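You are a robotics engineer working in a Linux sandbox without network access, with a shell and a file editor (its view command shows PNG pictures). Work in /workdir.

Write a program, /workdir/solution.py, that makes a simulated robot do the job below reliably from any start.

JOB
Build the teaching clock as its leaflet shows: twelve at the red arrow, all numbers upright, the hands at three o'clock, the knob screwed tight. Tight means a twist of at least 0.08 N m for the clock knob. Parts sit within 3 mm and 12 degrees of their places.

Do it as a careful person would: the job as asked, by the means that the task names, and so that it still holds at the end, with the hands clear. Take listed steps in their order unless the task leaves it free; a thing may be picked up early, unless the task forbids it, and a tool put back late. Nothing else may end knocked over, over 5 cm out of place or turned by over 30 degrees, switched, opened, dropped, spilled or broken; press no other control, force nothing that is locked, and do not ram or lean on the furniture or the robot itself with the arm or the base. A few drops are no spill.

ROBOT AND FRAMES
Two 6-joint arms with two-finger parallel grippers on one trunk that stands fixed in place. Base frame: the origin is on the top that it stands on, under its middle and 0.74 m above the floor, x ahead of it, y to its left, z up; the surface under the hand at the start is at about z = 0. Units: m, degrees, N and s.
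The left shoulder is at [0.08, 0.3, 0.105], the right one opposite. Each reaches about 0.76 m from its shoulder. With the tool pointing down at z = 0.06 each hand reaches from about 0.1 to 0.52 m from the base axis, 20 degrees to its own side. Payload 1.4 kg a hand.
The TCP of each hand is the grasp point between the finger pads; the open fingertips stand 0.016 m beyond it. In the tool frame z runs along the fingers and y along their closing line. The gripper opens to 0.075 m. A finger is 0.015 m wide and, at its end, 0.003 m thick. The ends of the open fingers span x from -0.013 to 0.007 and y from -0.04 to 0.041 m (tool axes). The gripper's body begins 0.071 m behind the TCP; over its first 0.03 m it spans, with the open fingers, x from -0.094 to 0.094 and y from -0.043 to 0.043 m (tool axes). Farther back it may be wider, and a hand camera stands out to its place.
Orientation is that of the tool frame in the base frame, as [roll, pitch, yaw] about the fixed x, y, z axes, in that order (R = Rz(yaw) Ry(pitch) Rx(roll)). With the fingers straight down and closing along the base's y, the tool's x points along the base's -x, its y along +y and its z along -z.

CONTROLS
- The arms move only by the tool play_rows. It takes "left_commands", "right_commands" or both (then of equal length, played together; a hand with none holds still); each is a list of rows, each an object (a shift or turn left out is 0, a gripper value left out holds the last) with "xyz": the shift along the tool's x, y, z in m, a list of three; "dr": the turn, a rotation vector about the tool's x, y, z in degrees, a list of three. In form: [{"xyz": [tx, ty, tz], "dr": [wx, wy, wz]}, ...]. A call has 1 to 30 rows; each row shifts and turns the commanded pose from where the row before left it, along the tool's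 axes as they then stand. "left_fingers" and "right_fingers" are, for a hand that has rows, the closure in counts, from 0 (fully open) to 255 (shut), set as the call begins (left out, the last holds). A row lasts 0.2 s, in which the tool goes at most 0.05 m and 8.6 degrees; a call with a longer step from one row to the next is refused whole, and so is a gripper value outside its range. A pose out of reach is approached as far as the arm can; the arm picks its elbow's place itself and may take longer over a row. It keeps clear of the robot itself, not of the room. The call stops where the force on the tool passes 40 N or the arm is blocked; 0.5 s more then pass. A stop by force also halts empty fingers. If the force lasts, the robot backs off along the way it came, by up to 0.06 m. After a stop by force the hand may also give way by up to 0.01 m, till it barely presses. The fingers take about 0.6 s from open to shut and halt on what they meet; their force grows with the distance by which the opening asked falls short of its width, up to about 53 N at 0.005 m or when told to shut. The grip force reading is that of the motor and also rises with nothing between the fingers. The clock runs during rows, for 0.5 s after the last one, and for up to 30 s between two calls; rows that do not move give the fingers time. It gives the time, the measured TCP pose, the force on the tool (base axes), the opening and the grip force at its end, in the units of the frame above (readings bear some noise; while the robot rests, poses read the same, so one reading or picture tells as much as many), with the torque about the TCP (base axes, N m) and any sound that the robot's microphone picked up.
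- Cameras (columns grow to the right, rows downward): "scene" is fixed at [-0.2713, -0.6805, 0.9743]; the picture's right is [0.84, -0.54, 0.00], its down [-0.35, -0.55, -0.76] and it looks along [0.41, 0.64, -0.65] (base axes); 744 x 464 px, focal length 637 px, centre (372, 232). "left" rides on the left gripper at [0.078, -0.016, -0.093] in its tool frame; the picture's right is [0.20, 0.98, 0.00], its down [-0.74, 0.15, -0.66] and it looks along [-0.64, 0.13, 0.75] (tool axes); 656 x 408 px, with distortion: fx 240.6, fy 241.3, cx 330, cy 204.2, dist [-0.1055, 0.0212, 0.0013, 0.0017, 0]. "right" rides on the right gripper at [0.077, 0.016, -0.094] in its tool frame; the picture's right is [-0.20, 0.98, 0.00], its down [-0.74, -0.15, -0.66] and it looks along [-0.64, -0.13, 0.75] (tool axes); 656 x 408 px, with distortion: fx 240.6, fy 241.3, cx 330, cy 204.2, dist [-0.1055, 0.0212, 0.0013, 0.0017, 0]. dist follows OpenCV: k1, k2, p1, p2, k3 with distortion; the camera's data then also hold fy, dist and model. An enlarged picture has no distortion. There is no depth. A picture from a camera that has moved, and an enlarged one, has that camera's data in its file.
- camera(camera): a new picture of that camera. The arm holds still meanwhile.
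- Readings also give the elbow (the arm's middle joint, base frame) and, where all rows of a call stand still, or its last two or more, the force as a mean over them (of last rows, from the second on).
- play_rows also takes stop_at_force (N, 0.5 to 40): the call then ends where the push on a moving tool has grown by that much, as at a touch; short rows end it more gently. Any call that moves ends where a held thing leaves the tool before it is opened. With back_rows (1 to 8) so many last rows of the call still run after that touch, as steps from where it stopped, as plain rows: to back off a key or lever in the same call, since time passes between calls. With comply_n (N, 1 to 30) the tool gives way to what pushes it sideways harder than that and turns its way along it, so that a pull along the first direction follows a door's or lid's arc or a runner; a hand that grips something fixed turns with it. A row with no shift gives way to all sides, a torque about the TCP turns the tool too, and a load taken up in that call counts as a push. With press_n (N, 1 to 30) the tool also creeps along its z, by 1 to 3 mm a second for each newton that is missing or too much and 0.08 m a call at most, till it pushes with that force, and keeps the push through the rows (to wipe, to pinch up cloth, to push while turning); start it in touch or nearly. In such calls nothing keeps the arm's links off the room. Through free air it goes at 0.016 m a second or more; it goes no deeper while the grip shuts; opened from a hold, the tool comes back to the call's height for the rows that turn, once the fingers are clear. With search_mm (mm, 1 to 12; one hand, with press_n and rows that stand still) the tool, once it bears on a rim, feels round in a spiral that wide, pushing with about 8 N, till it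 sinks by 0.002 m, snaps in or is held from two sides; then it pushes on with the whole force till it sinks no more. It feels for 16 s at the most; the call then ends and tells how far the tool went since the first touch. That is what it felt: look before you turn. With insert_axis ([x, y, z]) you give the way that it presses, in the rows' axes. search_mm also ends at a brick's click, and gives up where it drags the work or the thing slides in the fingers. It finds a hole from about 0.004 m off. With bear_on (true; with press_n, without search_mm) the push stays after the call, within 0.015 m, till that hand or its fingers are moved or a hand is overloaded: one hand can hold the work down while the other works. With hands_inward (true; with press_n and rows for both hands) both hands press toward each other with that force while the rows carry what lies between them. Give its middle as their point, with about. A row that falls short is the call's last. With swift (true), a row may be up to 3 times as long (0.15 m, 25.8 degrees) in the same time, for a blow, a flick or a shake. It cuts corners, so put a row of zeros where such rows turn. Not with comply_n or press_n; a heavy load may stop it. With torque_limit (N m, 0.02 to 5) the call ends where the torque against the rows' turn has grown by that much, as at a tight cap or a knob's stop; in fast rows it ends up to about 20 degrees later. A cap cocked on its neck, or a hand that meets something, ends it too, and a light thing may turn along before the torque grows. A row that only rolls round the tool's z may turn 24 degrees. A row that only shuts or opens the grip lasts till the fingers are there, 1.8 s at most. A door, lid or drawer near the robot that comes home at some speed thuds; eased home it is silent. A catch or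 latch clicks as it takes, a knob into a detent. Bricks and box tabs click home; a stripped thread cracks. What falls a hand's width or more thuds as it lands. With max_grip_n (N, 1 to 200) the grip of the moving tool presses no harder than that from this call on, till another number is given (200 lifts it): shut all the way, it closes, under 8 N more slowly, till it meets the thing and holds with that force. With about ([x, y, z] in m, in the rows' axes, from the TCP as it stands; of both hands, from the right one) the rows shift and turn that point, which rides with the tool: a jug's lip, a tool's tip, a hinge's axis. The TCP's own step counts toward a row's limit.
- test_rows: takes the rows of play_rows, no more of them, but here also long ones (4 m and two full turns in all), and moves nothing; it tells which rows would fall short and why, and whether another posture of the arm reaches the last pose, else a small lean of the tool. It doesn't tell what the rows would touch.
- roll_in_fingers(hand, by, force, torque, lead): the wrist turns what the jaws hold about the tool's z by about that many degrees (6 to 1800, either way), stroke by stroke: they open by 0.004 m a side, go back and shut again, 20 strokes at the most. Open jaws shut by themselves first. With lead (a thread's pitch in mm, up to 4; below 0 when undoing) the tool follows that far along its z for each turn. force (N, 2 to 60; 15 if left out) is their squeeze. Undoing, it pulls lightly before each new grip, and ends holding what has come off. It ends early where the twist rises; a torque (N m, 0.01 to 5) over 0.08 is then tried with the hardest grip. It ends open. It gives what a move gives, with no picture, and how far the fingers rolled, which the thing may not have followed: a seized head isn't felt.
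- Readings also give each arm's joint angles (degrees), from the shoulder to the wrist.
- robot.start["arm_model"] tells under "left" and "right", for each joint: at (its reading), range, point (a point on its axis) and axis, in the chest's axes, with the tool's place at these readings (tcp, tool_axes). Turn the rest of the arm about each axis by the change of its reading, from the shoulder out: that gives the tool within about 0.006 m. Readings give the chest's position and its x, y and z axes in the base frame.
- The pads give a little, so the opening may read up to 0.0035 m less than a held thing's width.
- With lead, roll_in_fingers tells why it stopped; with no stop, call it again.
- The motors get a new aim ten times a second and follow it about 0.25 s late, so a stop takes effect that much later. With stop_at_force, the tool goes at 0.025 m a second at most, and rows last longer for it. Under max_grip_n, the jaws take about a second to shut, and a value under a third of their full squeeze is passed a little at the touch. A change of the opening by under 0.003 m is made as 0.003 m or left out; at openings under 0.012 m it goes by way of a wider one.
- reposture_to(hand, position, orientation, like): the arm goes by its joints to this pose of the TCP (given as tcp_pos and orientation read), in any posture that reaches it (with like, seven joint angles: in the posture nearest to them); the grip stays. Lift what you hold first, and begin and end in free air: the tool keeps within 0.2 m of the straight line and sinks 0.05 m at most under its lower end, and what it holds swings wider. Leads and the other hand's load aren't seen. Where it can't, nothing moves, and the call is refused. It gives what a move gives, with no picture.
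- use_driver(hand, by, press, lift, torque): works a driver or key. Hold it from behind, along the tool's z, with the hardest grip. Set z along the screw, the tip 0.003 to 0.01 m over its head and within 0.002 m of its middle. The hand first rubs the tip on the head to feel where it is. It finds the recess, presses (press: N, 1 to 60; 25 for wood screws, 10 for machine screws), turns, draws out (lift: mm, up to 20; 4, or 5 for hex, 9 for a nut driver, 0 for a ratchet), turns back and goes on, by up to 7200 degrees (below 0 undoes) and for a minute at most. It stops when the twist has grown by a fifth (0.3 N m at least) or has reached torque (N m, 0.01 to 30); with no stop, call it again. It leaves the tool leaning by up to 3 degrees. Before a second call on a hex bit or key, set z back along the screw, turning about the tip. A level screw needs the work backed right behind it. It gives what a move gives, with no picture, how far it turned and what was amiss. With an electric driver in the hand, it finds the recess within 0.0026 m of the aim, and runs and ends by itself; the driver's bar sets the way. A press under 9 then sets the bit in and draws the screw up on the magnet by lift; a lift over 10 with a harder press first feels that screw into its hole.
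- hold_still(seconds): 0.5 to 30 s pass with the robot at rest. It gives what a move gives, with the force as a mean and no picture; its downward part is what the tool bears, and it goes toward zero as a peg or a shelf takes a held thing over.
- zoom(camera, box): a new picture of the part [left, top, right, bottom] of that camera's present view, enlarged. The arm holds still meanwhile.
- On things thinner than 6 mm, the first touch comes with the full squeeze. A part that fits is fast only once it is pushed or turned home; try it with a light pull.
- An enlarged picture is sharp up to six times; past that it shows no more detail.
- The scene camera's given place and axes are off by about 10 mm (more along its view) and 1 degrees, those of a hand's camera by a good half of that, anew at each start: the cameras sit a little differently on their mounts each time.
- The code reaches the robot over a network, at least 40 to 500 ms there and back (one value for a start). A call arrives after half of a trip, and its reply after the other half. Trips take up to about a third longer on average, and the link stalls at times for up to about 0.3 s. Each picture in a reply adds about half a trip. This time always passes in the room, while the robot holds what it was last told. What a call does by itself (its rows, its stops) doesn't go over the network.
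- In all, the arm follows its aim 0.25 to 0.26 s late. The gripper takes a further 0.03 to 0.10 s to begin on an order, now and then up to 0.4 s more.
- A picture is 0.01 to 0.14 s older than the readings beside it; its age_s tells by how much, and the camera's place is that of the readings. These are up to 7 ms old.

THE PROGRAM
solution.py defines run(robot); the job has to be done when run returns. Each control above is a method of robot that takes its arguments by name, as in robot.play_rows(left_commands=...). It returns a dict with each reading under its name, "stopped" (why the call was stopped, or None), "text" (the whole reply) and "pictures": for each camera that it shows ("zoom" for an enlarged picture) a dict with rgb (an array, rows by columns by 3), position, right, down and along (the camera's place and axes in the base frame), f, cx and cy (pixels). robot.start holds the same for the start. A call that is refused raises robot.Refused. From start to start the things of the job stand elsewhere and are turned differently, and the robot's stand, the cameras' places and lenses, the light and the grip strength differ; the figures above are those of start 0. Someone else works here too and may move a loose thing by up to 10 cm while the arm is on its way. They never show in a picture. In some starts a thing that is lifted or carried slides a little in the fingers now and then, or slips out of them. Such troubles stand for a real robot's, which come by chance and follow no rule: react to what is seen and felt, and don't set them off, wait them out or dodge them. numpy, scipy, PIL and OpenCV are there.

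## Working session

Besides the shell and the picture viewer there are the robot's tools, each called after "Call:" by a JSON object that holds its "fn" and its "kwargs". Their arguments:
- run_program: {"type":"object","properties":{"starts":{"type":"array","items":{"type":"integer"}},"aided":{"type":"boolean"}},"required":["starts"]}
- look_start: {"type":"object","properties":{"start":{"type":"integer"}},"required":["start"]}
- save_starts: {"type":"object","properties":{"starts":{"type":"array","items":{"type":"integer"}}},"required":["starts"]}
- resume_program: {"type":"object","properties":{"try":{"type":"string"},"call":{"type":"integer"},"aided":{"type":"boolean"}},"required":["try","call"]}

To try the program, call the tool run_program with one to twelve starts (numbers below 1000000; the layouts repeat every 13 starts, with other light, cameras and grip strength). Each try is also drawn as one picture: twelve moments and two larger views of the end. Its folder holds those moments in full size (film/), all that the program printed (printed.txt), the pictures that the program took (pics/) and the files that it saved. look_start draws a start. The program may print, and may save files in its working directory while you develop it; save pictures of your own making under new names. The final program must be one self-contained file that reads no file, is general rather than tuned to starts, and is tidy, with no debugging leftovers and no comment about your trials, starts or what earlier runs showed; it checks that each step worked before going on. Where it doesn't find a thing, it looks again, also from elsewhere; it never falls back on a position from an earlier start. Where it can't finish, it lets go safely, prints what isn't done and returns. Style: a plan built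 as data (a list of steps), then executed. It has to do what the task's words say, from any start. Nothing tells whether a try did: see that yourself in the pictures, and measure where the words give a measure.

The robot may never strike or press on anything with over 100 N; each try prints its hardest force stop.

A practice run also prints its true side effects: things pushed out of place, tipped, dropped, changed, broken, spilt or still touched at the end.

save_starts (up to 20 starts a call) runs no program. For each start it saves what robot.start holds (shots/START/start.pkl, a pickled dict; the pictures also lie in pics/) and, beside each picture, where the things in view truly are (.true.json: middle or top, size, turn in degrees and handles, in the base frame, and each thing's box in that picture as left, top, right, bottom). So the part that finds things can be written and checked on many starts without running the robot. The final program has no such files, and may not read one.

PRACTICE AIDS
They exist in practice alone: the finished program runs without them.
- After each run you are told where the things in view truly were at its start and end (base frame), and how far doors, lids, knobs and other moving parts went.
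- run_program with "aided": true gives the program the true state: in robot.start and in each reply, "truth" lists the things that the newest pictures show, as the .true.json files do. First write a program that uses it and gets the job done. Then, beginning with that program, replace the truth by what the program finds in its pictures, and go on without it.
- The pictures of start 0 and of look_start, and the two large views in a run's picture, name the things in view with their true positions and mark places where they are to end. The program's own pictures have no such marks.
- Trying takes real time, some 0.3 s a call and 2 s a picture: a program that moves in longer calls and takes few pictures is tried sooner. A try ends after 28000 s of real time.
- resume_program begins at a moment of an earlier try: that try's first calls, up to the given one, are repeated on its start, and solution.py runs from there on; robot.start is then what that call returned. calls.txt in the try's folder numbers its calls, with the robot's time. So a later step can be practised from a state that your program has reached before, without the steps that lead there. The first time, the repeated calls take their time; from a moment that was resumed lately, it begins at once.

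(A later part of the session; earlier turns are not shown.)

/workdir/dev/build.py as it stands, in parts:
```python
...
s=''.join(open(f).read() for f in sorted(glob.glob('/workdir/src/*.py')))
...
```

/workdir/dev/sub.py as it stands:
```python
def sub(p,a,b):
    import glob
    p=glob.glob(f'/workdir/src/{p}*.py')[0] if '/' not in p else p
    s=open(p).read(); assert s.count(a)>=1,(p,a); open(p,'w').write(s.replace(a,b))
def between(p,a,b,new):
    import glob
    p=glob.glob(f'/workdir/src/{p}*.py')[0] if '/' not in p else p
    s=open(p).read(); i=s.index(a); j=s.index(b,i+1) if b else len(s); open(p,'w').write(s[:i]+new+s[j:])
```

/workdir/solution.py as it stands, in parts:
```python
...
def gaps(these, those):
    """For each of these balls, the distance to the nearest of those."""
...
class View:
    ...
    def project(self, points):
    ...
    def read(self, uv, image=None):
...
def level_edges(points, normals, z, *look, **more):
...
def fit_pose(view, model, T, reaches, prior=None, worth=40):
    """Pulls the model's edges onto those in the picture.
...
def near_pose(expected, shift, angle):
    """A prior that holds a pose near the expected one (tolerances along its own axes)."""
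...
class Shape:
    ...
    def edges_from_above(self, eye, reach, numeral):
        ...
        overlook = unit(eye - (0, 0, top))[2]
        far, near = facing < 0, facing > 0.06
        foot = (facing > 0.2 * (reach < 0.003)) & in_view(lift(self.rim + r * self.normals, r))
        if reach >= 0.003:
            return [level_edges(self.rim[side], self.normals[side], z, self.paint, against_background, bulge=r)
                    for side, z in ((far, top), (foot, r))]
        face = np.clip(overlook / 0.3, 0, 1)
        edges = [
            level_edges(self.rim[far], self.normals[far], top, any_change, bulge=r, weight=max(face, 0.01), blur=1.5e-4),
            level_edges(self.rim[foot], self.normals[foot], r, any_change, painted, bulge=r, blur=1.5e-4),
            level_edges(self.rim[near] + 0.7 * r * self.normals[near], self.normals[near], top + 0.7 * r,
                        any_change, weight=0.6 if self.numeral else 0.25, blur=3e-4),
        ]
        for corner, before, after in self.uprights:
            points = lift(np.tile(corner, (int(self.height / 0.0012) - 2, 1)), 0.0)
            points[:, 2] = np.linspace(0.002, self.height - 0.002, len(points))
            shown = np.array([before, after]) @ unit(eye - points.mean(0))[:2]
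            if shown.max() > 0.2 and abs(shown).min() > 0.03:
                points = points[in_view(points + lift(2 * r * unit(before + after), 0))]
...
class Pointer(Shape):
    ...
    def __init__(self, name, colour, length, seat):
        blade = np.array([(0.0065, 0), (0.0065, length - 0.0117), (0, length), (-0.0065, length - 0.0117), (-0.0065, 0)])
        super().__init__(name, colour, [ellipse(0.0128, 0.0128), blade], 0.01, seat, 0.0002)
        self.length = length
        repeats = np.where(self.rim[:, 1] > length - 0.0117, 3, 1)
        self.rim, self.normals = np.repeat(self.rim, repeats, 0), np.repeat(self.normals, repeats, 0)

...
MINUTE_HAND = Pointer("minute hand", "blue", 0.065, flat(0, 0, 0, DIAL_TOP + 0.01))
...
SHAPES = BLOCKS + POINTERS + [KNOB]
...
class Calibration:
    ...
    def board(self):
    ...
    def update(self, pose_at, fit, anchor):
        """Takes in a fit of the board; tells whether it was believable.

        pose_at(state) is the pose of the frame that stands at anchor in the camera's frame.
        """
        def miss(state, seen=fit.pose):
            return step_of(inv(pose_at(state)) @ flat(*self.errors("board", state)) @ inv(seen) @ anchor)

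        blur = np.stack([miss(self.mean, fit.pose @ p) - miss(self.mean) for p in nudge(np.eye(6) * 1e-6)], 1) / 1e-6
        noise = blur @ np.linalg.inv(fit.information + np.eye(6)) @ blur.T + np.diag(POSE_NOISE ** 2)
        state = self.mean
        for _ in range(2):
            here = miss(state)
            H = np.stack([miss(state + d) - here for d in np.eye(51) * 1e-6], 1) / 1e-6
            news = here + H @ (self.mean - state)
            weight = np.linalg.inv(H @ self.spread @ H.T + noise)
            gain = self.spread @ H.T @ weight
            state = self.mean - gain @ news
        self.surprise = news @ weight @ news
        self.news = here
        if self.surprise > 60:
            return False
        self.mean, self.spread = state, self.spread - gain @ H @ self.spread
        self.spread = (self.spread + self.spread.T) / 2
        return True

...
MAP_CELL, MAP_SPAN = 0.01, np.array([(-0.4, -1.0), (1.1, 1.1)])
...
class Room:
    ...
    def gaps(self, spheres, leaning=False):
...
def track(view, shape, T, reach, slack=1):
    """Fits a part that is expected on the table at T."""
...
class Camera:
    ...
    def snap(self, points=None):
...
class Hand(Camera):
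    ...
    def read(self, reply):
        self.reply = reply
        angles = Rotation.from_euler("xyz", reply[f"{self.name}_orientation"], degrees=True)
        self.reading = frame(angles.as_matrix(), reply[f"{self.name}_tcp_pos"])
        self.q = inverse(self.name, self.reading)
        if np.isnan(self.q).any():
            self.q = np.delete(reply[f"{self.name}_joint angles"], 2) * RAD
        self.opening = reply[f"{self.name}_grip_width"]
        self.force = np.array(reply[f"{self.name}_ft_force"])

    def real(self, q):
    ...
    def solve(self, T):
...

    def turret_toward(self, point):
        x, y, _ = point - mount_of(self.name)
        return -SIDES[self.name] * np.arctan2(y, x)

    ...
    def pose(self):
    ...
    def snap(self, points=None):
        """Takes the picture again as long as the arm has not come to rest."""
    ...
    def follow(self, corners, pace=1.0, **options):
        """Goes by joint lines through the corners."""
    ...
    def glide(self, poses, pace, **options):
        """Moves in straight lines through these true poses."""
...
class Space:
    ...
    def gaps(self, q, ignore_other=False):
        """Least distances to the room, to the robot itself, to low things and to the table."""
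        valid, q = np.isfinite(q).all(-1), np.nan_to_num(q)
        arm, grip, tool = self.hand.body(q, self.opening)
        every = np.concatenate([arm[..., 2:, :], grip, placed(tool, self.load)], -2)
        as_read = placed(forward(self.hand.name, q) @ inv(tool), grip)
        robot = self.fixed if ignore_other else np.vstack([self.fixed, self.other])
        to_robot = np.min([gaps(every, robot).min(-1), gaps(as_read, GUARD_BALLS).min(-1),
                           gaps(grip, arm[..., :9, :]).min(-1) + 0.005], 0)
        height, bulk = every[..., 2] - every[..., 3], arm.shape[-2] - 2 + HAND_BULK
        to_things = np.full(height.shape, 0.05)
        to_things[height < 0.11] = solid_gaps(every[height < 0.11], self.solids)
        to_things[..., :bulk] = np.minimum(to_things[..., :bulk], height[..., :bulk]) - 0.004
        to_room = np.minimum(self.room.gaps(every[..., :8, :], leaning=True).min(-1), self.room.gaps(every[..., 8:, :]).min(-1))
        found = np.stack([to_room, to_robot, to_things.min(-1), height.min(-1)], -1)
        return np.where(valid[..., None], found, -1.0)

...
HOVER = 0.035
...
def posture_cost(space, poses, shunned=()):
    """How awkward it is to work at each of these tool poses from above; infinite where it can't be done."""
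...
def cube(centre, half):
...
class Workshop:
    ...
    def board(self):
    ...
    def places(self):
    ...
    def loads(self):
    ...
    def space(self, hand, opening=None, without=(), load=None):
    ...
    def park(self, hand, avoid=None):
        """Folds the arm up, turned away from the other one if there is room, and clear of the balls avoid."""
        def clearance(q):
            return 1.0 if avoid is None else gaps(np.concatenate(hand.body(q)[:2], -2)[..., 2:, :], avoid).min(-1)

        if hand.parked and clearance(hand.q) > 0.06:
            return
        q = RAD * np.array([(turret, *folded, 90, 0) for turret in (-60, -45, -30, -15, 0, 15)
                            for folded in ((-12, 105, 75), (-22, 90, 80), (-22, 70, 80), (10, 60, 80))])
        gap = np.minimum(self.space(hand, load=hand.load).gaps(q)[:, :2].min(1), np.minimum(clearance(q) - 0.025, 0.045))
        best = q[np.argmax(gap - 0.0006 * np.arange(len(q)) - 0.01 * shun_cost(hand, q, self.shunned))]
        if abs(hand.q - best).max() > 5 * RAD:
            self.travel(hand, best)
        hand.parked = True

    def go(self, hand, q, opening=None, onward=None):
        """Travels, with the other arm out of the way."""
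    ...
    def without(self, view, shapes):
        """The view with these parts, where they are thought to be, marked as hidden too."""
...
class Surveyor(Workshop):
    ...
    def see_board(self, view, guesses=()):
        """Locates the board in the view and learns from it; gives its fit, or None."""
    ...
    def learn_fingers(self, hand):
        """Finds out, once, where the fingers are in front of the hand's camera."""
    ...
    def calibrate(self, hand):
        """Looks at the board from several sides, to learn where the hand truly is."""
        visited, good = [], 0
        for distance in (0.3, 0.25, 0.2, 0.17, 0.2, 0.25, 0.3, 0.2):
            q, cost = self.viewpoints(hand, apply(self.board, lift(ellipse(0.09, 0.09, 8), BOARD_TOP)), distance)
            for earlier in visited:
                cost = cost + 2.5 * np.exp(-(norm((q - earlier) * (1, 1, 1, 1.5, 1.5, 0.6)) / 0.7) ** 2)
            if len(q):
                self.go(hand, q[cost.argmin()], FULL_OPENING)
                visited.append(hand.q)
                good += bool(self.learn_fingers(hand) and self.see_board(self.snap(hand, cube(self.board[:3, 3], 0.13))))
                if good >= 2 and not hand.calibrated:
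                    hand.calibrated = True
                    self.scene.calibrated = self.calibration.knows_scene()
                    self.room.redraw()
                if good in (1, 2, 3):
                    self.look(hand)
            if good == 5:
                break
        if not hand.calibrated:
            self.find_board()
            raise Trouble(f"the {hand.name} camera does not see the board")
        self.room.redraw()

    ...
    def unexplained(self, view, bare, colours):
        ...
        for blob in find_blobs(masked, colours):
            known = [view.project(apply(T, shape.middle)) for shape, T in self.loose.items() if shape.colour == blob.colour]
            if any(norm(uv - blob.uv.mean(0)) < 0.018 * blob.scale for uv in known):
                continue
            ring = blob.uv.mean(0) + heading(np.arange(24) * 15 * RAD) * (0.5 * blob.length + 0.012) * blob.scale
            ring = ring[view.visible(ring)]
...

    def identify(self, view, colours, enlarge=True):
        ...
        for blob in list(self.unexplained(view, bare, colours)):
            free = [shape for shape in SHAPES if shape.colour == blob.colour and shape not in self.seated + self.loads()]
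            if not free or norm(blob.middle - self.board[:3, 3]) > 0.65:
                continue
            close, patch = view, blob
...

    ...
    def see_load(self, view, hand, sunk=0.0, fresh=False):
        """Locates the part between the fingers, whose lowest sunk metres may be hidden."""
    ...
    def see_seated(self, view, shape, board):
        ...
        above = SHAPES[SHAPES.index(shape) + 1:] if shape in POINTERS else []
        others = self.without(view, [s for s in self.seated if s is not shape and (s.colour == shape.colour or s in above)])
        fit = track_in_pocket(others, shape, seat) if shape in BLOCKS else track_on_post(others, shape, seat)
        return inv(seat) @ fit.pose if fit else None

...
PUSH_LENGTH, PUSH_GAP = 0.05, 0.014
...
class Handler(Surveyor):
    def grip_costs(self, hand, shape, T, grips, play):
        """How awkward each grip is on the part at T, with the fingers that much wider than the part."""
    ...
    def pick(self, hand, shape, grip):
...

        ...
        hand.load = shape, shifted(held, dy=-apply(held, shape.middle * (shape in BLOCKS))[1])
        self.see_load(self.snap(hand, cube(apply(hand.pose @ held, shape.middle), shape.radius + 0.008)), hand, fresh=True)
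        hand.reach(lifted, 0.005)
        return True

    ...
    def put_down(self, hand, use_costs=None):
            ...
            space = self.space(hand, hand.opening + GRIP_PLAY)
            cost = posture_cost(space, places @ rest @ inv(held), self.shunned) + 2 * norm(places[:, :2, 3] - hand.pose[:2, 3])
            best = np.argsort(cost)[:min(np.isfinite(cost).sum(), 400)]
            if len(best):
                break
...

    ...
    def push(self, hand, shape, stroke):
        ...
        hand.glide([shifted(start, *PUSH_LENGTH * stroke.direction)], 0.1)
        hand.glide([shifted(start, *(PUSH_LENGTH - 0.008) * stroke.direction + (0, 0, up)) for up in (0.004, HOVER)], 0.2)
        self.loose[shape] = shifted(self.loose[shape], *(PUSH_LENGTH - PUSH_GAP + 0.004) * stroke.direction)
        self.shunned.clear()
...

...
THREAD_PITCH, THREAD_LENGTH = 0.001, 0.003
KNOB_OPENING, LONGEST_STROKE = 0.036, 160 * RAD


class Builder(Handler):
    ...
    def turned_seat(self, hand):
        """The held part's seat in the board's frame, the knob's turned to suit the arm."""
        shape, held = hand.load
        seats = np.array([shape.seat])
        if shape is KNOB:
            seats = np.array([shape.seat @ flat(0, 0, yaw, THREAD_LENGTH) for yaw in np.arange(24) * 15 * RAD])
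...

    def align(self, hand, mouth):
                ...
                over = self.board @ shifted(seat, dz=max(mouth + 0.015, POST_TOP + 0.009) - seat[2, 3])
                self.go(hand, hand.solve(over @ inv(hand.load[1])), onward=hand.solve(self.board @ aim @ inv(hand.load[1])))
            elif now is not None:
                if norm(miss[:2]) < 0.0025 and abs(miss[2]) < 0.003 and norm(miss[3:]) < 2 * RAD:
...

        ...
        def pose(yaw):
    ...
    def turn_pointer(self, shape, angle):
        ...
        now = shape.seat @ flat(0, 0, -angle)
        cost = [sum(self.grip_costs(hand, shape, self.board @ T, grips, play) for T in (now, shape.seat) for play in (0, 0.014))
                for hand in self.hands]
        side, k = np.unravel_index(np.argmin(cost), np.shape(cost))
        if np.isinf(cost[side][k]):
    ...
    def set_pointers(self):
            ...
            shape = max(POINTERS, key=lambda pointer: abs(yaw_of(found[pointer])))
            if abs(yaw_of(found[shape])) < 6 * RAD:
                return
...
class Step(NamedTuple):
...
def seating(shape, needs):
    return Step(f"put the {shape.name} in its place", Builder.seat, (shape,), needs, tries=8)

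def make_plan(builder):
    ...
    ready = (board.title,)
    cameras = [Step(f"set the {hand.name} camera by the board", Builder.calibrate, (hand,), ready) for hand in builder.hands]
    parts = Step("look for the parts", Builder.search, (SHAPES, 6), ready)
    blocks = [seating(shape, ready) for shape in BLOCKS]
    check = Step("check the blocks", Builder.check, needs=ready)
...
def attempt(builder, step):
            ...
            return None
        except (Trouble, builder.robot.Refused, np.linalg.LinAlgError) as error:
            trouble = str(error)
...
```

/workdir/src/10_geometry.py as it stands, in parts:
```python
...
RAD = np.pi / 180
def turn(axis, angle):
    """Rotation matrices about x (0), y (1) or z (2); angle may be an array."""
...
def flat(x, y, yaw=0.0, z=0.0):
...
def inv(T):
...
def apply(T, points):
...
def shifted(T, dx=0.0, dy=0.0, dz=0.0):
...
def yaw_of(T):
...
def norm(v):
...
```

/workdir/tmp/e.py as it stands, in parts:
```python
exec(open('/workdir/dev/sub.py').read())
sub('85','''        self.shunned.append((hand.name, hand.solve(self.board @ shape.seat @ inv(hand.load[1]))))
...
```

```bash
cd /workdir && cat src/50_room.py src/55_finding.py; cut -c1-160 src/21_numerals.py | head -30
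```

```text
# ---------------------------------------------------------------------------
# What the arms have to keep clear of
# ---------------------------------------------------------------------------

FACES = 24
MAP_CELL, MAP_SPAN = 0.01, np.array([(-0.4, -1.0), (1.1, 1.1)])
MAP = np.stack(np.meshgrid(*[np.arange(a, b, MAP_CELL) for a, b in MAP_SPAN.T], indexing="ij"), -1)
LOWEST, TALLEST = 0.04, 0.28  # of the things that the room's map holds, walls aside
LEAFLET_SLOPE = 2.0


def cell_of(points):
    cells = np.clip((points[..., :2] - MAP_SPAN[0]) / MAP_CELL + 0.5, 0, np.array(MAP.shape[:2]) - 1).astype(int)
    return cells[..., 0], cells[..., 1]


def solid(corners, normals):
    """Planes that enclose the corners and face along the normals."""
    normals = np.resize(normals, (FACES + 1, 3))
    return lift(normals, -(corners @ normals.T).max(0))


def standing_solid(corners):
    """The upright prism round these corners."""
    outline = corners[cv2.convexHull(np.float32(1e3 * corners[:, :2]), returnPoints=False)[:, 0], :2]
    normals = edge_normals(outline)
    longest = np.argsort(-norm(outline - np.roll(outline, -1, 0)))[:8]
    around = heading(np.arange(FACES - 8) * 2 * np.pi / (FACES - 8))
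    return solid(corners, np.vstack([(0, 0, 1), lift(around, 0), lift(normals[longest], 0)]))


def board_solids(board):
    rim = lift(heading(np.arange(FACES) * 2 * np.pi / FACES), 0)
    return [solid(apply(board, prism(ellipse(radius, radius), 0, top)), np.vstack([(0, 0, 1), rim]))
            for radius, top in ((BOARD_RADIUS, BOARD_TOP), (0.004, POST_TOP))]


def solid_gaps(spheres, solids):
    if not len(solids):
        return np.ones(spheres.shape[:-1])
    planes = np.vstack(solids)
    depth = spheres[..., :3] @ planes[:, :3].T + planes[:, 3]
    return depth.reshape(spheres.shape[:-1] + (len(solids), FACES + 1)).max(-1).min(-1) - spheres[..., 3]


def large_patches(mask, share):
    labels, _ = ndimage.label(cv2.morphologyEx(np.uint8(mask), cv2.MORPH_OPEN, np.ones((3, 3), np.uint8)))
    sizes = np.bincount(labels.ravel())
    sizes[0] = 0
    return (sizes > share * mask.size)[labels]


def bare_table(view):
    """Where the picture shows the table, which is a colder grey than walls and paper."""
    smooth = cv2.GaussianBlur(view.rgb, (0, 0), 1.5)
    warm, green = np.moveaxis(tint(smooth) @ np.array([(0.857, -0.515), (0.515, 0.857)]), -1, 0)
    dull = (view.hidden == 0) & (abs(green) < 0.025) & (smooth.mean(-1) > 0.45 * TABLE_GREY)
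    cold = warm[dull & (abs(warm) < 0.012)]
    usual = np.clip(np.median(cold), -0.006, 0.003) if cold.size else 0.0
    return dull & (warm < usual + 0.011) & (warm > usual - 0.025)


def open_ground(view, bare):
    """The bare table, with the small things that lie on it and, from afar, the floor."""
    labels, _ = ndimage.label(~bare & (view.hidden == 0))
    ground = bare.copy()
    for index, window in enumerate(ndimage.find_objects(labels), 1):
        ends = np.array([(w.start, w.stop) for w in window[::-1]]).T
        if np.ptp(ends, axis=0).max() < 0.1 * view.scale(view.ground(ends.mean(0), 0)):
            ground[window] |= labels[window] == index
    if view.pose[2, 3] > 0.7:
        floor = large_patches(likeness(tint(view.rgb), "orange") + woodness(view.rgb) > 0.8, 0.03)
        ground |= cv2.dilate(np.uint8(floor), np.ones((9, 9), np.uint8)) > view.hidden
        return large_patches(ground, 0.005)
    return large_patches(ground, 0.06)


class Room:
    """How high things can stand at most: no higher than the lowest ray that passed on to open ground."""

    def __init__(self, bodies):
        """bodies are balls within which the room is known to be free."""
        self.views = deque(maxlen=40)
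        self.focus = None  # the place of the board, which the leaflet faces
        from_feet = (norm(MAP[..., None, :] - FEET_BALLS[:, :2]) - FEET_BALLS[:, 3]).min(-1)
        under = norm(MAP[..., None, :] - bodies[:, :2]) < bodies[:, 3]
        self.cleared = from_feet < 0.01
        self.known = self.cleared | under.any(-1)
        self.ceiling = np.where(under, bodies[:, 2] - bodies[:, 3], TALLEST).min(-1).clip(LOWEST, TALLEST)
        self.ceiling[from_feet < 0.07] = 2 * LOWEST
        self.redraw()

    def redraw(self):
        self.seen, self.height, self.table = self.known.copy(), self.ceiling.copy(), np.zeros(MAP.shape[:2], bool)
        self.distance = None
        for view in self.views:
            view.camera.place(view)
            self.carve(view)

    def take(self, view):
        view.bare = bare_table(view)
        view.inset = cv2.distanceTransform(np.uint8(open_ground(view, view.bare)), cv2.DIST_L2, 3)
        self.views.append(view)
        self.carve(view)

    def carve(self, view):
        def is_open(z):
            local = apply(inv(view.pose), lift(MAP, z))
            uv = view.pixels(local)
            wide = view.read(uv, view.inset) > view.camera.doubt * view.f
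            return wide & view.inside(uv) & (local[..., 2] > 0.03) & (view.rays(uv)[..., 2] < -0.25)

        seen = is_open(0.0)
        self.seen |= seen
        self.table |= seen & (view.read(view.project(lift(MAP, 0.0)), np.uint8(view.bare)) > 0)
        self.height[seen] = 0.0
        for z in np.arange(LOWEST, TALLEST, 0.02):
            self.height[is_open(z) & (self.height > z)] = z
        self.distance = None

    def clear(self, point, radius):
        """Notes that nothing tall stands near that point."""
        near = norm(MAP - point[:2]) < radius
        if (near & ~self.cleared & (self.height > LOWEST)).any():
            self.distance = None
        self.cleared |= near

    @property
    def indoors(self):
        """The walls lie outside the hull of all ground that is known."""
        cells = np.argwhere(self.seen | self.cleared)[:, ::-1].astype(np.int32)
        return cv2.fillConvexPoly(np.zeros(MAP.shape[:2], np.uint8), cv2.convexHull(cells), 1) > 0

    @property
    def inland(self):
        """The table, but for its edges and the surroundings of large things."""
        return ndimage.distance_transform_edt(ndimage.binary_closing(self.table, iterations=3)) > 0.05 / MAP_CELL

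    def leaning(self, tops):
        """The heights if all tall things round the board lean back from it as the leaflet does."""
        if self.focus is None:
            return tops
        x, y = np.moveaxis(self.focus - MAP, -1, 0)
        limit = np.full(tops.shape, TALLEST)
        for inward in [heading(np.arctan2(y, x) + aside * RAD) for aside in (-30, 0, 30)]:
            for depth in np.arange(12, 0, -1) * MAP_CELL:
                near = (tops[cell_of(MAP + depth * inward)] == 0) & (limit > LEAFLET_SLOPE * depth)
                limit[near] = LEAFLET_SLOPE * depth
        return np.where((tops > TALLEST / 2) & (np.hypot(x, y) < 0.5), np.minimum(tops, limit), tops)

    def gaps(self, spheres, leaning=False):
        if self.distance is None:
            tops, levels = self.height * (self.height > LOWEST) * ~self.cleared, np.arange(0, 0.4, MAP_CELL) + 0.001
            self.distance = [ndimage.distance_transform_edt(levels > np.where(self.indoors, heights, np.inf)[..., None])
                             for heights in (tops, self.leaning(tops))]
        cells = np.moveaxis(spheres[..., :3] - (*MAP_SPAN[0], 0), -1, 0) / MAP_CELL
        return MAP_CELL * ndimage.map_coordinates(self.distance[leaning], cells, order=1, mode="nearest") - spheres[..., 3]


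# ---------------------------------------------------------------------------
# Finding the board and the parts without knowing where they are
# ---------------------------------------------------------------------------

TABLE_GREY = 110
SURE = 1.65  # a part is taken as recognised from this merit on


def white_balance(views, table):
    """Gains that make a middle grey of the table, or of the commonest dull colour ahead of the robot."""
    colours, seen = map(np.array, zip(*[from_above(view, MAP, 0) for view in views]))
    colours = colours[seen & (table if (seen & table).sum() > 150 else norm(MAP - (0.25, 0)) < 0.36)]
    if len(colours) < 150:
        return np.ones(3)
    colours = colours[colours.sum(1) > 0.7 * np.median(colours.sum(1))]
    tints, middle, grey = tint(colours), np.zeros(2), TABLE_GREY * np.ones(3)
    for width in (0.2, 0.12, 0.08, 0.05, 0.03, 0.02):
        near = norm(tints - middle) < width
        if near.sum() < 40:
            break
        middle, grey = np.median(tints[near], 0), np.median(colours[near], 0)
    return TABLE_GREY / grey


def from_above(view, grid, z):
    """The picture laid out on a level grid, and where it is seen at all."""
    local = apply(inv(view.pose), lift(grid, z))
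    uv = view.pixels(local)
    return view.read(uv), view.visible(uv) & (local[..., 2] > 0.03)


def spot_board(view):
    """Likely poses of the board: a ring of wood round a pale dial, with a red arrow on it."""
    cell = 0.005
    grid = np.stack(np.meshgrid(np.arange(-0.1, 0.85, cell), np.arange(-0.7, 0.8, cell), indexing="ij"), -1)
    colours, seen = from_above(view, grid, BOARD_TOP)
    plain = is_plain(colours)
    pale = plain & (colours.mean(-1) > 1.15 * TABLE_GREY)
    radius = cell * norm(np.stack(np.mgrid[-30:31, -30:31], -1))
    score = 0
    for sign, inner, outer in ((~plain, 0.074, 0.119), (pale, 0.015, 0.062), (plain, 0.132, 0.15)):
        ring = np.float32((radius > inner) & (radius < outer))
        score = score + cv2.filter2D(np.float32(seen * (2.0 * sign - 1)), -1, ring / ring.sum())
    wood = cv2.filter2D(np.float32(seen & is_wood(colours)), -1, np.float32(abs(radius - 0.095) < 0.025))
    score[wood < 100] = 0
    if score.max() < 1.0:
        return []
    centre = grid.reshape(-1, 2)[score.argmax()]
    angles = np.arange(120) * 3 * RAD
    colours, seen = from_above(view, centre + heading(angles)[:, None] * np.linspace(0.043, 0.06, 8)[:, None], DIAL_TOP)
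    red = ndimage.gaussian_filter1d((likeness(tint(colours), "red") * seen).mean(1), 2, mode="wrap")
    return [flat(*centre, angles[red.argmax()] - np.pi / 2)] if red.max() > 0.1 else []


def paint_mask(view, colour):
    smooth = cv2.GaussianBlur(view.rgb, (0, 0), 0.7)
    if colour != "grey":
        return likeness(tint(smooth), colour) > 0.5
    size = int(0.07 * view.scale(view.ground(view.size / 2, 0)))
    light = smooth.sum(-1)
    small = cv2.resize(light, None, fx=9 / max(size, 9), fy=9 / max(size, 9), interpolation=cv2.INTER_AREA)
    around = cv2.resize(ndimage.median_filter(small, 9), tuple(view.size))
    return is_plain(smooth) & (light > 1.25 * around)


class Blob:
    """A patch of one paint that is about as large as a part."""

    def __init__(self, view, colour, mask, window):
        self.colour, self.mask, self.window = colour, mask, window
        self.corner = np.array([window[1].start, window[0].start])
        self.uv = np.stack([columns, rows], 1) + self.corner
        self.middle = view.ground(self.uv.mean(0), 0.012)
        self.scale = view.scale(self.middle)
        slant = -unit(self.middle - view.pose[:3, 3]) @ view.pose[:3, 2]
        self.area = len(rows) / self.scale ** 2 * abs(slant)
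        self.length = np.ptp(self.uv, axis=0).max() / self.scale
        rim = ndimage.binary_dilation(np.pad(mask, 2), iterations=2)
        self.shown = view.visible(np.argwhere(rim & ~np.pad(mask, 2))[:, ::-1] + self.corner - 2.0).mean()


def find_blobs(view, colours):
    blobs = []
    for colour in colours:
        labels, _ = ndimage.label(paint_mask(view, colour) & (view.hidden == 0))
        for index, window in enumerate(ndimage.find_objects(labels)):
            mask = labels[window] == index + 1
            if mask.sum() < 12:
                continue
            blob = Blob(view, colour, ndimage.binary_fill_holes(mask), window)
            least, most, longest = (2e-4, 9e-4, 0.045) if colour == "grey" else (2.5e-4, 3.5e-3, 0.12)
            if least < blob.area < most and blob.length < longest and norm(blob.middle) < 1.1 and blob.scale > 0:
                blobs.append(blob)
    return blobs


def tipped_turns(shape):
    """Ways a part can lie on the table other than upright; a clock hand looks the same upside down."""
    if shape in BLOCKS:
        normals = edge_normals(shape.outlines[0])
        turns, normals = [turn(1, np.pi)], normals[::1 if len(normals) < 8 else 4 if shape.is_round else 12]
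    else:
        (hub, _), (side, shoulder) = shape.outlines[0][0], shape.outlines[1][1]
        turns, normals = [], [(shoulder, hub - side)]
    return turns + [turn(1, np.pi / 2) @ turn(2, -np.arctan2(y, x)) for x, y in normals]


def leaning_turns(shape):
    """Ways a part can lean on something."""
    tilts = (25, 48, 70, 112, 135, 157) if shape in BLOCKS else (15, 32, 55)
    return [turn(1, tilt * RAD) @ turn(2, spin * RAD) for tilt in tilts for spin in range(0, 360, 30 if tilt < 90 else 60)]


def resting(shape, R, level):
    """The part turned by R, standing on that level with its middle over the origin."""
    return frame(R, -R @ shape.middle * (1, 1, 0) + (0, 0, level - (shape.corners @ R[2]).min()))


def match_blob(view, blob, shape, rest):
    """Scores and poses of the shape, resting in that way, turned to cover the blob."""
    size = 72
    zoom = size / (2.3 * shape.radius * blob.scale + 0.6 * blob.length * blob.scale)
    centre = blob.uv.mean(0)
    grid = centre + (np.stack(np.mgrid[:size, :size][::-1], -1) - size / 2) / zoom
    body = view.read(grid - blob.corner + 1, np.pad(np.float32(blob.mask), 1))
    if shape in BLOCKS and body.max() > 0.5:
        cv2.fillConvexPoly(body, cv2.convexHull(np.int32(np.argwhere(body > 0.5)[:, ::-1])), 1)
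    light = view.read(grid, cv2.GaussianBlur(brightness(view.rgb), (0, 0), max(0.4 / zoom, 0.3)))
    core = cv2.erode(np.uint8(body > 0.5), np.ones((5, 5), np.uint8)) > 0
    plain = 1 - shape.paint(view.read(grid))
    ink = core * np.clip(plain * np.sign(shape.ink * (light - np.median(light[body > 0.5]))), 0, 1)
    ink = cv2.GaussianBlur(np.float32(ink), (0, 0), 1.0)
    shown = view.visible(grid)

    def drawn(T):
        def cells(points):
            return np.int32(16 * ((view.project(apply(T, points)) - centre) * zoom + size / 2))

        solid_part, marks = np.zeros((2, size, size), np.uint8)
        for piece in shape.pieces:
            cv2.fillConvexPoly(solid_part, cv2.convexHull(cells(piece)), 1, shift=4)
        if shape.numeral and apply(inv(T), view.pose[:3, 3])[2] > shape.height + 0.03:
            cv2.fillPoly(marks, [cells(lift(stroke, shape.height)) for stroke in shape.numeral], 1, shift=4)
        return solid_part * shown, marks * shown

    height = apply(rest, shape.middle)[2]
    found = []
    for yaw in np.arange(0, 360, 8) * RAD:
        at = view.ground(centre, height)
        T = flat(*at[:2], yaw) @ rest
        for _ in range(1 if blob.shown > 0.95 else 3):
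            moments = cv2.moments(drawn(T)[0])
            off = (np.array([moments["m10"], moments["m01"]]) / max(moments["m00"], 1) - size / 2) / zoom
            T = shifted(T, *(view.ground(centre - off, height) - at))
        solid_part, marks = drawn(T)
        score = np.minimum(solid_part, body).sum() / np.maximum(solid_part, body).sum()
        if marks.any():
            marks = cv2.GaussianBlur(np.float32(marks), (0, 0), 1.0)
            score += 0.5 * cv2.matchTemplate(ink, marks[3:-3, 3:-3], cv2.TM_CCORR_NORMED).max() - 0.4
        else:
            score -= min(6 * ink.sum() / body.sum(), 0.4) * (shape in BLOCKS)
        found.append((score, T))
    return found


def on_table(view, T, slack):
    """A prior for a part that lies on the table near T, given in the base frame; slack loosens its height and tilt."""
    tolerance = np.array([0.02, 0.02, 0.004 * np.sqrt(slack), 0.7 * RAD * slack, 0.7 * RAD * slack, 0.5])

    def prior(seen):
        now = view.pose @ seen
        return np.concatenate([now[:3, 3] - T[:3, 3], rotvec(now[:3, :3] @ T[:3, :3].T)]) / tolerance
    return prior


def track(view, shape, T, reach, slack=1):
    """Fits a part that is expected on the table at T."""
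    reaches = [r for r in (0.012, 0.008, 0.004, 0.002, 0.001, 0.0007) if r <= reach]
    return fit_pose(view, shape.model, inv(view.pose) @ T, reaches, on_table(view, T, slack), 12)


def best_turn(view, shape, fit):
    """Of the turns in which a block's outline looks the same, the one that its number agrees with."""
    T = view.pose @ fit.pose
    turned = [track(view, shape, T @ flat(0, 0, 2 * np.pi * k / shape.symmetry), 0.002) for k in range(1, shape.symmetry)]
    return max([fit] + [other for other in turned if other], key=lambda found: found.support)


def upper_part(shape, level):
    """The model of a part that shows only above that level."""
    def model(eye, reach):
        every = shape.model(eye, reach)
        for edges in every:
            keep = edges.points[:, 2] >= level
            edges.points, edges.outward, edges.along = edges.points[keep], edges.outward[keep], edges.along[keep]
        return every
    return model


def edge_scores(view, model, T, shifts):
    """How well the model's edges lie on edges of the picture, at T moved by each of the shifts."""
    every = model(inv(T)[:3, 3], 0.001)
    points, along = (np.vstack([getattr(edges, name)[::2] for edges in every]) for name in ("points", "along"))
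    weight = np.concatenate([np.full(len(edges.points[::2]), edges.weight) for edges in every])
    local = apply(T, points)
    x, y = unit(view.pixels(local + 1e-4 * along @ T[:3, :3].T) - view.pixels(local)).T
    slopes = view.read(view.pixels(local + shifts[:, None]), view.slopes(0.0004 * view.f / T[2, 3]))
    across = slopes[..., 0] * (y * y - x * x) - slopes[..., 1] * 2 * x * y
    return np.tanh(np.sqrt(np.maximum(across, 0)) / 0.7) @ weight


def track_held(view, shape, tool, held, sunk=0.0, fresh=False):
    """Fits a part between the pads of the tool: it may have slid along them or swung about their line."""
    pads = frame(held[:3, :3] @ turn(2, np.arctan2(-held[1, 0], held[1, 1])))
    model = upper_part(shape, sunk)
    spins = shape is not KNOB and (shape.is_round or shape not in BLOCKS)

    def fitted(start, shift, swing, spin):
        tolerance = np.array([shift, min(shift, 0.001), shift, 0.7 * RAD, swing * RAD, spin * RAD])

        def prior(T):
            return step_of(inv(pads) @ inv(tool) @ T @ inv(start) @ pads) / tolerance
        return fit_pose(view, model, tool @ start, [0.002, 0.001, 0.0007][shift < 0.001:], prior, 12)

    kept = fitted(held, 0.002, 1, 5) if fresh else fitted(held, 0.0002, 0.2, 0.3)
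    if kept and kept.support > shape.clear_support:
        return kept
    steps = np.stack(np.meshgrid(np.arange(-10, 11), 0, np.arange(-10, 17)), -1).reshape(-1, 3) * 1e-3
    angles = np.arange(-30, 31, 3) * RAD
    starts = [frame(turn(1, angle)) @ held for angle in angles]
    if spins:
        starts += [held @ flat(0, 0, angle) for angle in angles]
    scores = np.array([edge_scores(view, model, tool @ start, steps @ tool[:3, :3].T) for start in starts])
    scores *= 1 - 0.25 * (np.resize(abs(angles), len(starts))[:, None] / (30 * RAD) + norm(steps) / 0.03)
    start, step = np.unravel_index(scores.argmax(), scores.shape)
    slid = fitted(shifted(starts[start], *steps[step]), 0.002, 3, 3)
    if slid and slid.support > max(0.6, kept.support + shape.slide_margin if kept else 0):
        return slid
    return kept if kept and kept.support > min(0.5, 0.65 - shape.slide_margin) else None


def fit_likeliest(view, model, starts, shift, degrees, count=1):
    """The best of the fits from those few of the starts that lie best on the picture's edges."""
    scores = [edge_scores(view, model, start, np.zeros((1, 3)))[0] for start in starts]
    fits = [fit_pose(view, model, starts[k], [0.002, 0.001, 0.0007], near_pose(starts[k], shift, np.multiply(degrees, RAD)), 12)
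            for k in np.argsort(scores)[-count:]]
    return max(filter(None, fits), key=lambda fit: fit.support, default=None)


def track_in_pocket(view, shape, seat):
    """Fits a block that sits in its pocket, or has caught on the rim."""
    depth = BOARD_TOP - POCKET_FLOOR
    model = upper_part(shape, depth)
    spins = np.arange(-36, 37, 6) * RAD if shape.is_round else [0.0]
    home = fit_likeliest(view, model, [seat @ flat(0, 0, spin) for spin in spins], 0.002, (2, 2, 10))
    mouth = seat @ flat(0, 0, yaw_of(inv(seat) @ home.pose) if home and shape.is_round else 0, depth)
    tilts = [nudge(np.array([0, 0, rise, *degrees * RAD * axis, 0])) for axis in heading(np.arange(12) * 30 * RAD)
             for degrees, rise in ((8, 0.002), (16, 0.004), (24, 0.005), (12, 0.006), (2, 0.008))]
    caught = fit_likeliest(view, model, [mouth @ tilt @ flat(0, 0, 0, -depth) for tilt in tilts], 0.002, (6, 6, 10), 2)
    best = caught if caught and caught.support > (home.support + 0.075 if home else 0) else home
    return best if best and best.support > 0.65 and best.count > 40 else None


def track_on_post(view, shape, seat):
    """Fits the knob or a clock hand that sits on the post."""
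    if shape is KNOB:
        starts = [seat @ flat(0, 0, 0, dz) for dz in np.arange(0, 0.011, 0.001)]
        fit = fit_likeliest(view, shape.model, starts, (0.0001, 0.0001, 0.004), 0.5)
    else:
        starts = [seat @ frame(turn(2, spin) @ turn(0, droop)) for spin in np.arange(-40, 41, 2) * RAD
                  for droop in (0, -4 * RAD, -8 * RAD)]
        fit = fit_likeliest(view, shape.model, starts, 0.001, (3, 1, 5))
    return fit if fit and fit.support > (0.4 if shape is KNOB else 0.5) else None


def recognise(view, blob, shapes, level=0.0, fallen=()):
    """How surely the blob is which of the shapes, with its fit; None if none agrees. The fallen ones may lean."""
    if blob.colour == "grey":
        fit = track(view, KNOB, flat(*view.ground(blob.uv.mean(0), level + KNOB.height)[:2], 0, level), 0.004)
        return (fit.support + 1, KNOB, fit) if fit and fit.support > 0.6 and KNOB in shapes else None
    doubt = 1.15 - blob.shown
    stages = [(shapes, lambda shape: [np.eye(3)], 1, 0.0), (shapes, tipped_turns, 1, doubt),
              ([shape for shape in shapes if shape in fallen], leaning_turns, 15, doubt + 0.1)]
    best = None
    for kinds, turns, slack, penalty in stages:
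        guesses = []
        for shape in kinds:
            for R in turns(shape):
                found = match_blob(view, blob, shape, resting(shape, R, level))
                scores = np.array([score for score, _ in found])
                peaks = np.flatnonzero(scores >= ndimage.maximum_filter1d(scores, 5, mode="wrap"))
                guesses += [(scores[k], shape, found[k][1]) for k in peaks]
        for score, shape, T in sorted(guesses, key=lambda guess: -guess[0])[:3 + slack]:
            fit = track(view, shape, T, 0.004, slack)
            if fit and score > 0.5 and fit.support > 0.6 and (not best or fit.support + score - penalty > best[0]):
                best = fit.support + score - penalty, shape, fit
        if best and best[0] > SURE - penalty:
            break
    return best


# Outlines of the printed numbers: x y x y ... in tenths of a millimetre.
NUMERALS = {
    1: [
        "26 -72 28 -68 28 84 24 90 -6 88 -28 78 -30 74 -28 54 -6 56 -6 54 -4 -68 0 -72",
    ],
    2: [
        "40 -70 50 -67 50 -46 48 -42 -4 -40 36 11 44 34 44 51 40 66 30 77 20 83 2 88 -20 85 -38 75 -48 62 -52 "
        "42 -48 32 -20 33 -14 54 -6 60 6 58 12 47 10 34 2 19 -48 -44 -50 -66 -46 -70",
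    ],
    3: [
        "-2 -70 17 -66 31 -58 41 -44 46 -22 42 4 33 18 15 28 45 62 43 88 -45 84 -44 62 6 60 -26 24 -13 10 3 "
        "12 12 6 17 -10 14 -36 6 -42 -5 -44 -14 -38 -19 -18 -48 -18 -46 -36 -41 -48 -32 -58 -20 -66",
    ],
    4: [
        "42 -66 44 -34 56 -28 56 -4 44 2 42 26 38 30 12 28 8 0 -18 0 14 88 8 90 -20 88 -56 -4 -58 -28 -54 -30 "
        "8 -30 8 -34 10 -70 40 -72",
    ],
    5: [
        "-6 -70 18 -68 34 -58 44 -44 48 -28 48 -8 38 18 28 26 14 32 -16 28 -16 58 42 60 44 82 42 88 -40 88 "
        "-50 86 -48 -6 -18 -8 -8 2 0 4 8 0 14 -10 14 -32 4 -42 -8 -40 -18 -24 -48 -24 -48 -36 -40 -50 -32 -60 "
        "-20 -68",
    ],
    6: [
        "14 -69 32 -60 42 -46 46 -24 42 5 30 23 12 32 -16 28 -16 50 -6 60 2 59 8 55 14 39 38 38 44 41 42 60 "
        "36 72 22 83 0 88 -20 85 -34 78 -46 65 -48 48 -46 -37 -34 -59 -22 -66 -6 -70",
        "-14 -36 -16 -14 -12 2 0 6 10 -1 14 -20 10 -38 -2 -44",
        "-48 -96 46 -96 48 -94 48 -83 42 -81 -50 -81 -52 -92",
    ],
```

```bash
cd /workdir && cp -r src src_038plus && cat > tmp/ed1.py <<'EOF'
exec(open('/workdir/dev/sub.py').read())
sub('40', """        self.surprise = news @ weight @ news
        self.news = here
        if self.surprise > 60:
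""", """        if news @ weight @ news > 60:
""")
sub('60', """        self.force = np.array(reply[f"{self.name}_ft_force"])
""", "")
sub('80', """        for _ in range(2):
            if not stopped and norm(hand.pose[:3, 3] - hand.real(q)[:3, 3]) > 0.01:
                stopped = "something holds it back" if _ else hand.follow([hand.q, q])
""", """        if not stopped and not hand.is_near(q):
            stopped = hand.follow([hand.q, q])
        if not stopped and not hand.is_near(q):
            stopped = "something holds it back"
""")
sub('60', """    def turret_toward(self, point):
""", """    def is_near(self, q):
        return norm((self.pose - self.real(q))[:3, 3]) <= 0.01

    def turret_toward(self, point):
""")
# the minute hand
sub('85', """KNOB_OPENING, LONGEST_STROKE = 0.036, 160 * RAD
""", """KNOB_OPENING, LONGEST_STROKE = 0.036, 160 * RAD
KNOB_DRAG = 6 * RAD  # about so far the knob takes the minute hand along as it comes tight
""")
sub('85', """        \"\"\"The held part's seat in the board's frame, the knob's turned to suit the arm.\"\"\"
        shape, held = hand.load
        seats = np.array([shape.seat])
""", """        \"\"\"The held part's seat in the board's frame: the minute hand's set back, the knob's turned to suit the arm.\"\"\"
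        shape, held = hand.load
        seats = np.array([shape.seat @ flat(0, 0, KNOB_DRAG if shape is MINUTE_HAND else 0)])
""")
sub('85', "if abs(yaw_of(found[shape])) < 6 * RAD:", "if abs(yaw_of(found[shape])) < 5 * RAD:")
sub('90', "needs, tries=8)", "needs, tries=12)")
sub('90', "except (Trouble, builder.robot.Refused, np.linalg.LinAlgError) as error:", "except (Trouble, builder.robot.Refused, ValueError, cv2.error) as error:")
# long lines
sub('34', """            level_edges(self.rim[far], self.normals[far], top, any_change, bulge=r, weight=max(face, 0.01), blur=1.5e-4),
""", """            level_edges(self.rim[far], self.normals[far], top, any_change,
                        bulge=r, weight=max(face, 0.01), blur=1.5e-4),
""")
sub('34', """        blade = np.array([(0.0065, 0), (0.0065, length - 0.0117), (0, length), (-0.0065, length - 0.0117), (-0.0065, 0)])
""", """        half, shoulder = 0.0065, length - 0.0117
        blade = np.array([(half, 0), (half, shoulder), (0, length), (-half, shoulder), (-half, 0)])
""")
sub('34', "np.where(self.rim[:, 1] > length - 0.0117, 3, 1)", "np.where(self.rim[:, 1] > shoulder, 3, 1)")
sub('50', """        return MAP_CELL * ndimage.map_coordinates(self.distance[leaning], cells, order=1, mode="nearest") - spheres[..., 3]
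""", """        distance = MAP_CELL * ndimage.map_coordinates(self.distance[leaning], cells, order=1, mode="nearest")
        return distance - spheres[..., 3]
""")
sub('55', """    return [turn(1, tilt * RAD) @ turn(2, spin * RAD) for tilt in tilts for spin in range(0, 360, 30 if tilt < 90 else 60)]
""", """    return [turn(1, tilt * RAD) @ turn(2, spin * RAD)
            for tilt in tilts for spin in range(0, 360, 30 if tilt < 90 else 60)]
""")
sub('55', """    turned = [track(view, shape, T @ flat(0, 0, 2 * np.pi * k / shape.symmetry), 0.002) for k in range(1, shape.symmetry)]
""", """    angles = 2 * np.pi * np.arange(1, shape.symmetry) / shape.symmetry
    turned = [track(view, shape, T @ flat(0, 0, angle), 0.002) for angle in angles]
""")
sub('55', """    fits = [fit_pose(view, model, starts[k], [0.002, 0.001, 0.0007], near_pose(starts[k], shift, np.multiply(degrees, RAD)), 12)
""", """    angles = np.multiply(degrees, RAD)
    fits = [fit_pose(view, model, starts[k], [0.002, 0.001, 0.0007], near_pose(starts[k], shift, angles), 12)
""")
sub('65', """        to_room = np.minimum(self.room.gaps(every[..., :8, :], leaning=True).min(-1), self.room.gaps(every[..., 8:, :]).min(-1))
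""", """        to_room = np.minimum(self.room.gaps(every[..., :8, :], leaning=True).min(-1),
                             self.room.gaps(every[..., 8:, :]).min(-1))
""")
sub('80', """        gap = np.minimum(self.space(hand, load=hand.load).gaps(q)[:, :2].min(1), np.minimum(clearance(q) - 0.025, 0.045))
""", """        gap = self.space(hand, load=hand.load).gaps(q)[:, :2].min(1)
        gap = np.minimum(gap, np.minimum(clearance(q) - 0.025, 0.045))
""")
sub('82', """                good += bool(self.learn_fingers(hand) and self.see_board(self.snap(hand, cube(self.board[:3, 3], 0.13))))
""", """                if self.learn_fingers(hand) and self.see_board(self.snap(hand, cube(self.board[:3, 3], 0.13))):
                    good += 1
""")
sub('82', """            known = [view.project(apply(T, shape.middle)) for shape, T in self.loose.items() if shape.colour == blob.colour]
""", """            known = [view.project(apply(T, shape.middle))
                     for shape, T in self.loose.items() if shape.colour == blob.colour]
""")
sub('82', """            free = [shape for shape in SHAPES if shape.colour == blob.colour and shape not in self.seated + self.loads()]
""", """            free = [shape for shape in SHAPES
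                    if shape.colour == blob.colour and shape not in self.seated + self.loads()]
""")
sub('82', """        others = self.without(view, [s for s in self.seated if s is not shape and (s.colour == shape.colour or s in above)])
""", """        confusing = [s for s in self.seated if s is not shape and (s.colour == shape.colour or s in above)]
        others = self.without(view, confusing)
""")
sub('85', """        self.see_load(self.snap(hand, cube(apply(hand.pose @ held, shape.middle), shape.radius + 0.008)), hand, fresh=True)
""", """        view = self.snap(hand, cube(apply(hand.pose @ held, shape.middle), shape.radius + 0.008))
        self.see_load(view, hand, fresh=True)
""")
sub('85', """            cost = posture_cost(space, places @ rest @ inv(held), self.shunned) + 2 * norm(places[:, :2, 3] - hand.pose[:2, 3])
""", """            cost = posture_cost(space, places @ rest @ inv(held), self.shunned)
            cost += 2 * norm(places[:, :2, 3] - hand.pose[:2, 3])
""")
sub('85', """        hand.glide([shifted(start, *(PUSH_LENGTH - 0.008) * stroke.direction + (0, 0, up)) for up in (0.004, HOVER)], 0.2)
""", """        eased = shifted(start, *(PUSH_LENGTH - 0.008) * stroke.direction)
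        hand.glide([shifted(eased, dz=0.004), shifted(eased, dz=HOVER)], 0.2)
""")
sub('85', """                self.go(hand, hand.solve(over @ inv(hand.load[1])), onward=hand.solve(self.board @ aim @ inv(hand.load[1])))
""", """                grip = inv(hand.load[1])
                self.go(hand, hand.solve(over @ grip), onward=hand.solve(self.board @ aim @ grip))
""")
sub('85', """        cost = [sum(self.grip_costs(hand, shape, self.board @ T, grips, play) for T in (now, shape.seat) for play in (0, 0.014))
                for hand in self.hands]
""", """        cost = [sum(self.grip_costs(hand, shape, self.board @ T, grips, play)
                    for T in (now, shape.seat) for play in (0, 0.014)) for hand in self.hands]
""")
sub('90', """    cameras = [Step(f"set the {hand.name} camera by the board", Builder.calibrate, (hand,), ready) for hand in builder.hands]
""", """    cameras = [Step(f"set the {hand.name} camera by the board", Builder.calibrate, (hand,), ready)
               for hand in builder.hands]
""")
EOF
python tmp/ed1.py && awk 'length > 120 {print FILENAME": "FNR": "length}' src/*.py; python dev/build.py; python -m pyflakes solution.py 2>&1 | head; cat dev/replay.py; sed -n 1,40p dev/rec.py; head -c 600 src/10_geometry.py
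```

```text
2925 lines
python3.13: No module named pyflakes
"""python -i style helper: replay(run, upto) runs that try's own solution.py on its logged replies."""
import pickle,glob,types,sys,os,numpy as np
from PIL import Image
class Halt(BaseException): pass
class Player:
    class Refused(Exception): pass
    def __init__(s,d,upto):
        s.d=d; s.start,s.log=pickle.load(open(d+'/log.pkl','rb')); s.n=0; s.z=0; s.upto=upto
        s.pics=sorted(glob.glob(d+'/pics/*_zoom.png'),key=lambda f:int(os.path.basename(f).split('_')[0]))
    def __getattr__(s,name):
        def call(**k):
            if s.n>=s.upto: raise Halt
            n,kk,r=s.log[s.n]; s.n+=1
            assert n==name,(s.n,n,name)
            if n=='zoom':
                assert abs(np.array(kk['box'])-k['box']).max()<=2,(s.n,kk,k)
                r=dict(r); r['pictures']={'zoom':dict(r['pictures']['zoom'],rgb=np.array(Image.open(s.pics[s.z]).convert('RGB')))}; s.z+=1
            return r
        return call
def replay(run,upto,source=None):
    d='/workdir/runs/'+run; m=types.ModuleType('m'); exec(compile(open(source or d+'/solution.py').read(),'sol','exec'),m.__dict__)
    cwd=os.getcwd(); os.makedirs('/tmp/replay',exist_ok=True); os.chdir('/tmp/replay')
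    try: m.run(Player(d,upto))
    except Halt: pass
    os.chdir(cwd)
    return m,m.BUILDER
# ---- development recorder (not part of the final program)
import pickle, time, traceback, functools
np.set_printoptions(suppress=True, linewidth=220, precision=1)
NAMES={f'number {w} block':BLOCKS[i] for i,w in enumerate('one two three four five six seven eight nine ten eleven twelve'.split())}
NAMES.update({'hour hand':HOUR_HAND,'minute hand':MINUTE_HAND,'clock knob':KNOB,'clock board':'board'})
MM=np.array([1000,1000,1000,1/RAD,1/RAD,1/RAD])
class Recorder:
    def __init__(s,robot):
        s.robot=robot; s.start=robot.start; s.Refused=robot.Refused; s.log=[]; s.truth={}; s.note(robot.start); s.n=0; s.text=[]; s.cases=[]; s.zooms=0
    def note(s,r):
        for t in r.get('truth') or []: s.truth[NAMES.get(t['name'],t['name'])]=t
    def true_pose(s,k):
        t=s.truth[k]; T=flat(*t['centre'][:2],t['yaw']*RAD)
        return T if k=='board' else T@flat(*-k.middle[:2])
    def __getattr__(s,name):
        f=getattr(s.robot,name)
        def call(**k):
            r=f(**k); s.note(r); s.n+=1; s.zooms+=name=='zoom'
            d=dict(r); d['pictures']={c:{a:(cv2.imencode('.jpg',b,[1,98,cv2.IMWRITE_JPEG_SAMPLING_FACTOR,cv2.IMWRITE_JPEG_SAMPLING_FACTOR_444])[1] if 0 else b.shape) if a=='rgb' else b for a,b in p.items()} for c,p in (r.get('pictures') or {}).items()}
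            s.log.append((name,k,d))
            if r.get('stopped'): say('STOPPED',r['stopped'])
            elif name!='zoom' and len(r.get('text',''))>0:
                extra=[l for l in r['text'].split('\n') if l.strip() and not l.startswith(('left_','right_','clock','chest','truth')) and 'joints allow' not in l and 'every row' not in l]
                if extra: say('TEXT',' / '.join(extra)[:300])
            return r
        return call
    def save(s):
        pickle.dump((s.start,s.log),open('log.pkl','wb')); pickle.dump(s.cases,open('cases.pkl','wb')); open('trace.txt','w').write('\n'.join(s.text)+'\n')
REC=None
def say(*a):
    l=f'[{REC.n}] '+' '.join(str(round(float(x),2)) if isinstance(x,(float,np.floating)) else str(x) for x in a); REC.text.append(l)
    if type(REC.robot).__name__=='Dry': print(l)
def spy(cls,name,show):
    f=getattr(cls,name)
    @functools.wraps(f)
    def g(*a,**k):
        r=f(*a,**k)
        try: m=show(r,*a,**k)
        except Exception as e: m=('spy failed',repr(e))
        if m is not None: say(name,*m)
import copy
from collections import deque
from typing import Callable, NamedTuple

import cv2
import numpy as np
from scipy import ndimage
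from scipy.sparse.csgraph import dijkstra
from scipy.spatial.transform import Rotation

# ---------------------------------------------------------------------------
# Frames
# ---------------------------------------------------------------------------

RAD = np.pi / 180


def turn(axis, angle):
    """Rotation matrices about x (0), y (1) or z (2); angle may be an array."""
    c, s = np.cos(angle), np.sin(angle)
    i, j = (axis + 1) % 3, (axis + 2) % 3
  
```

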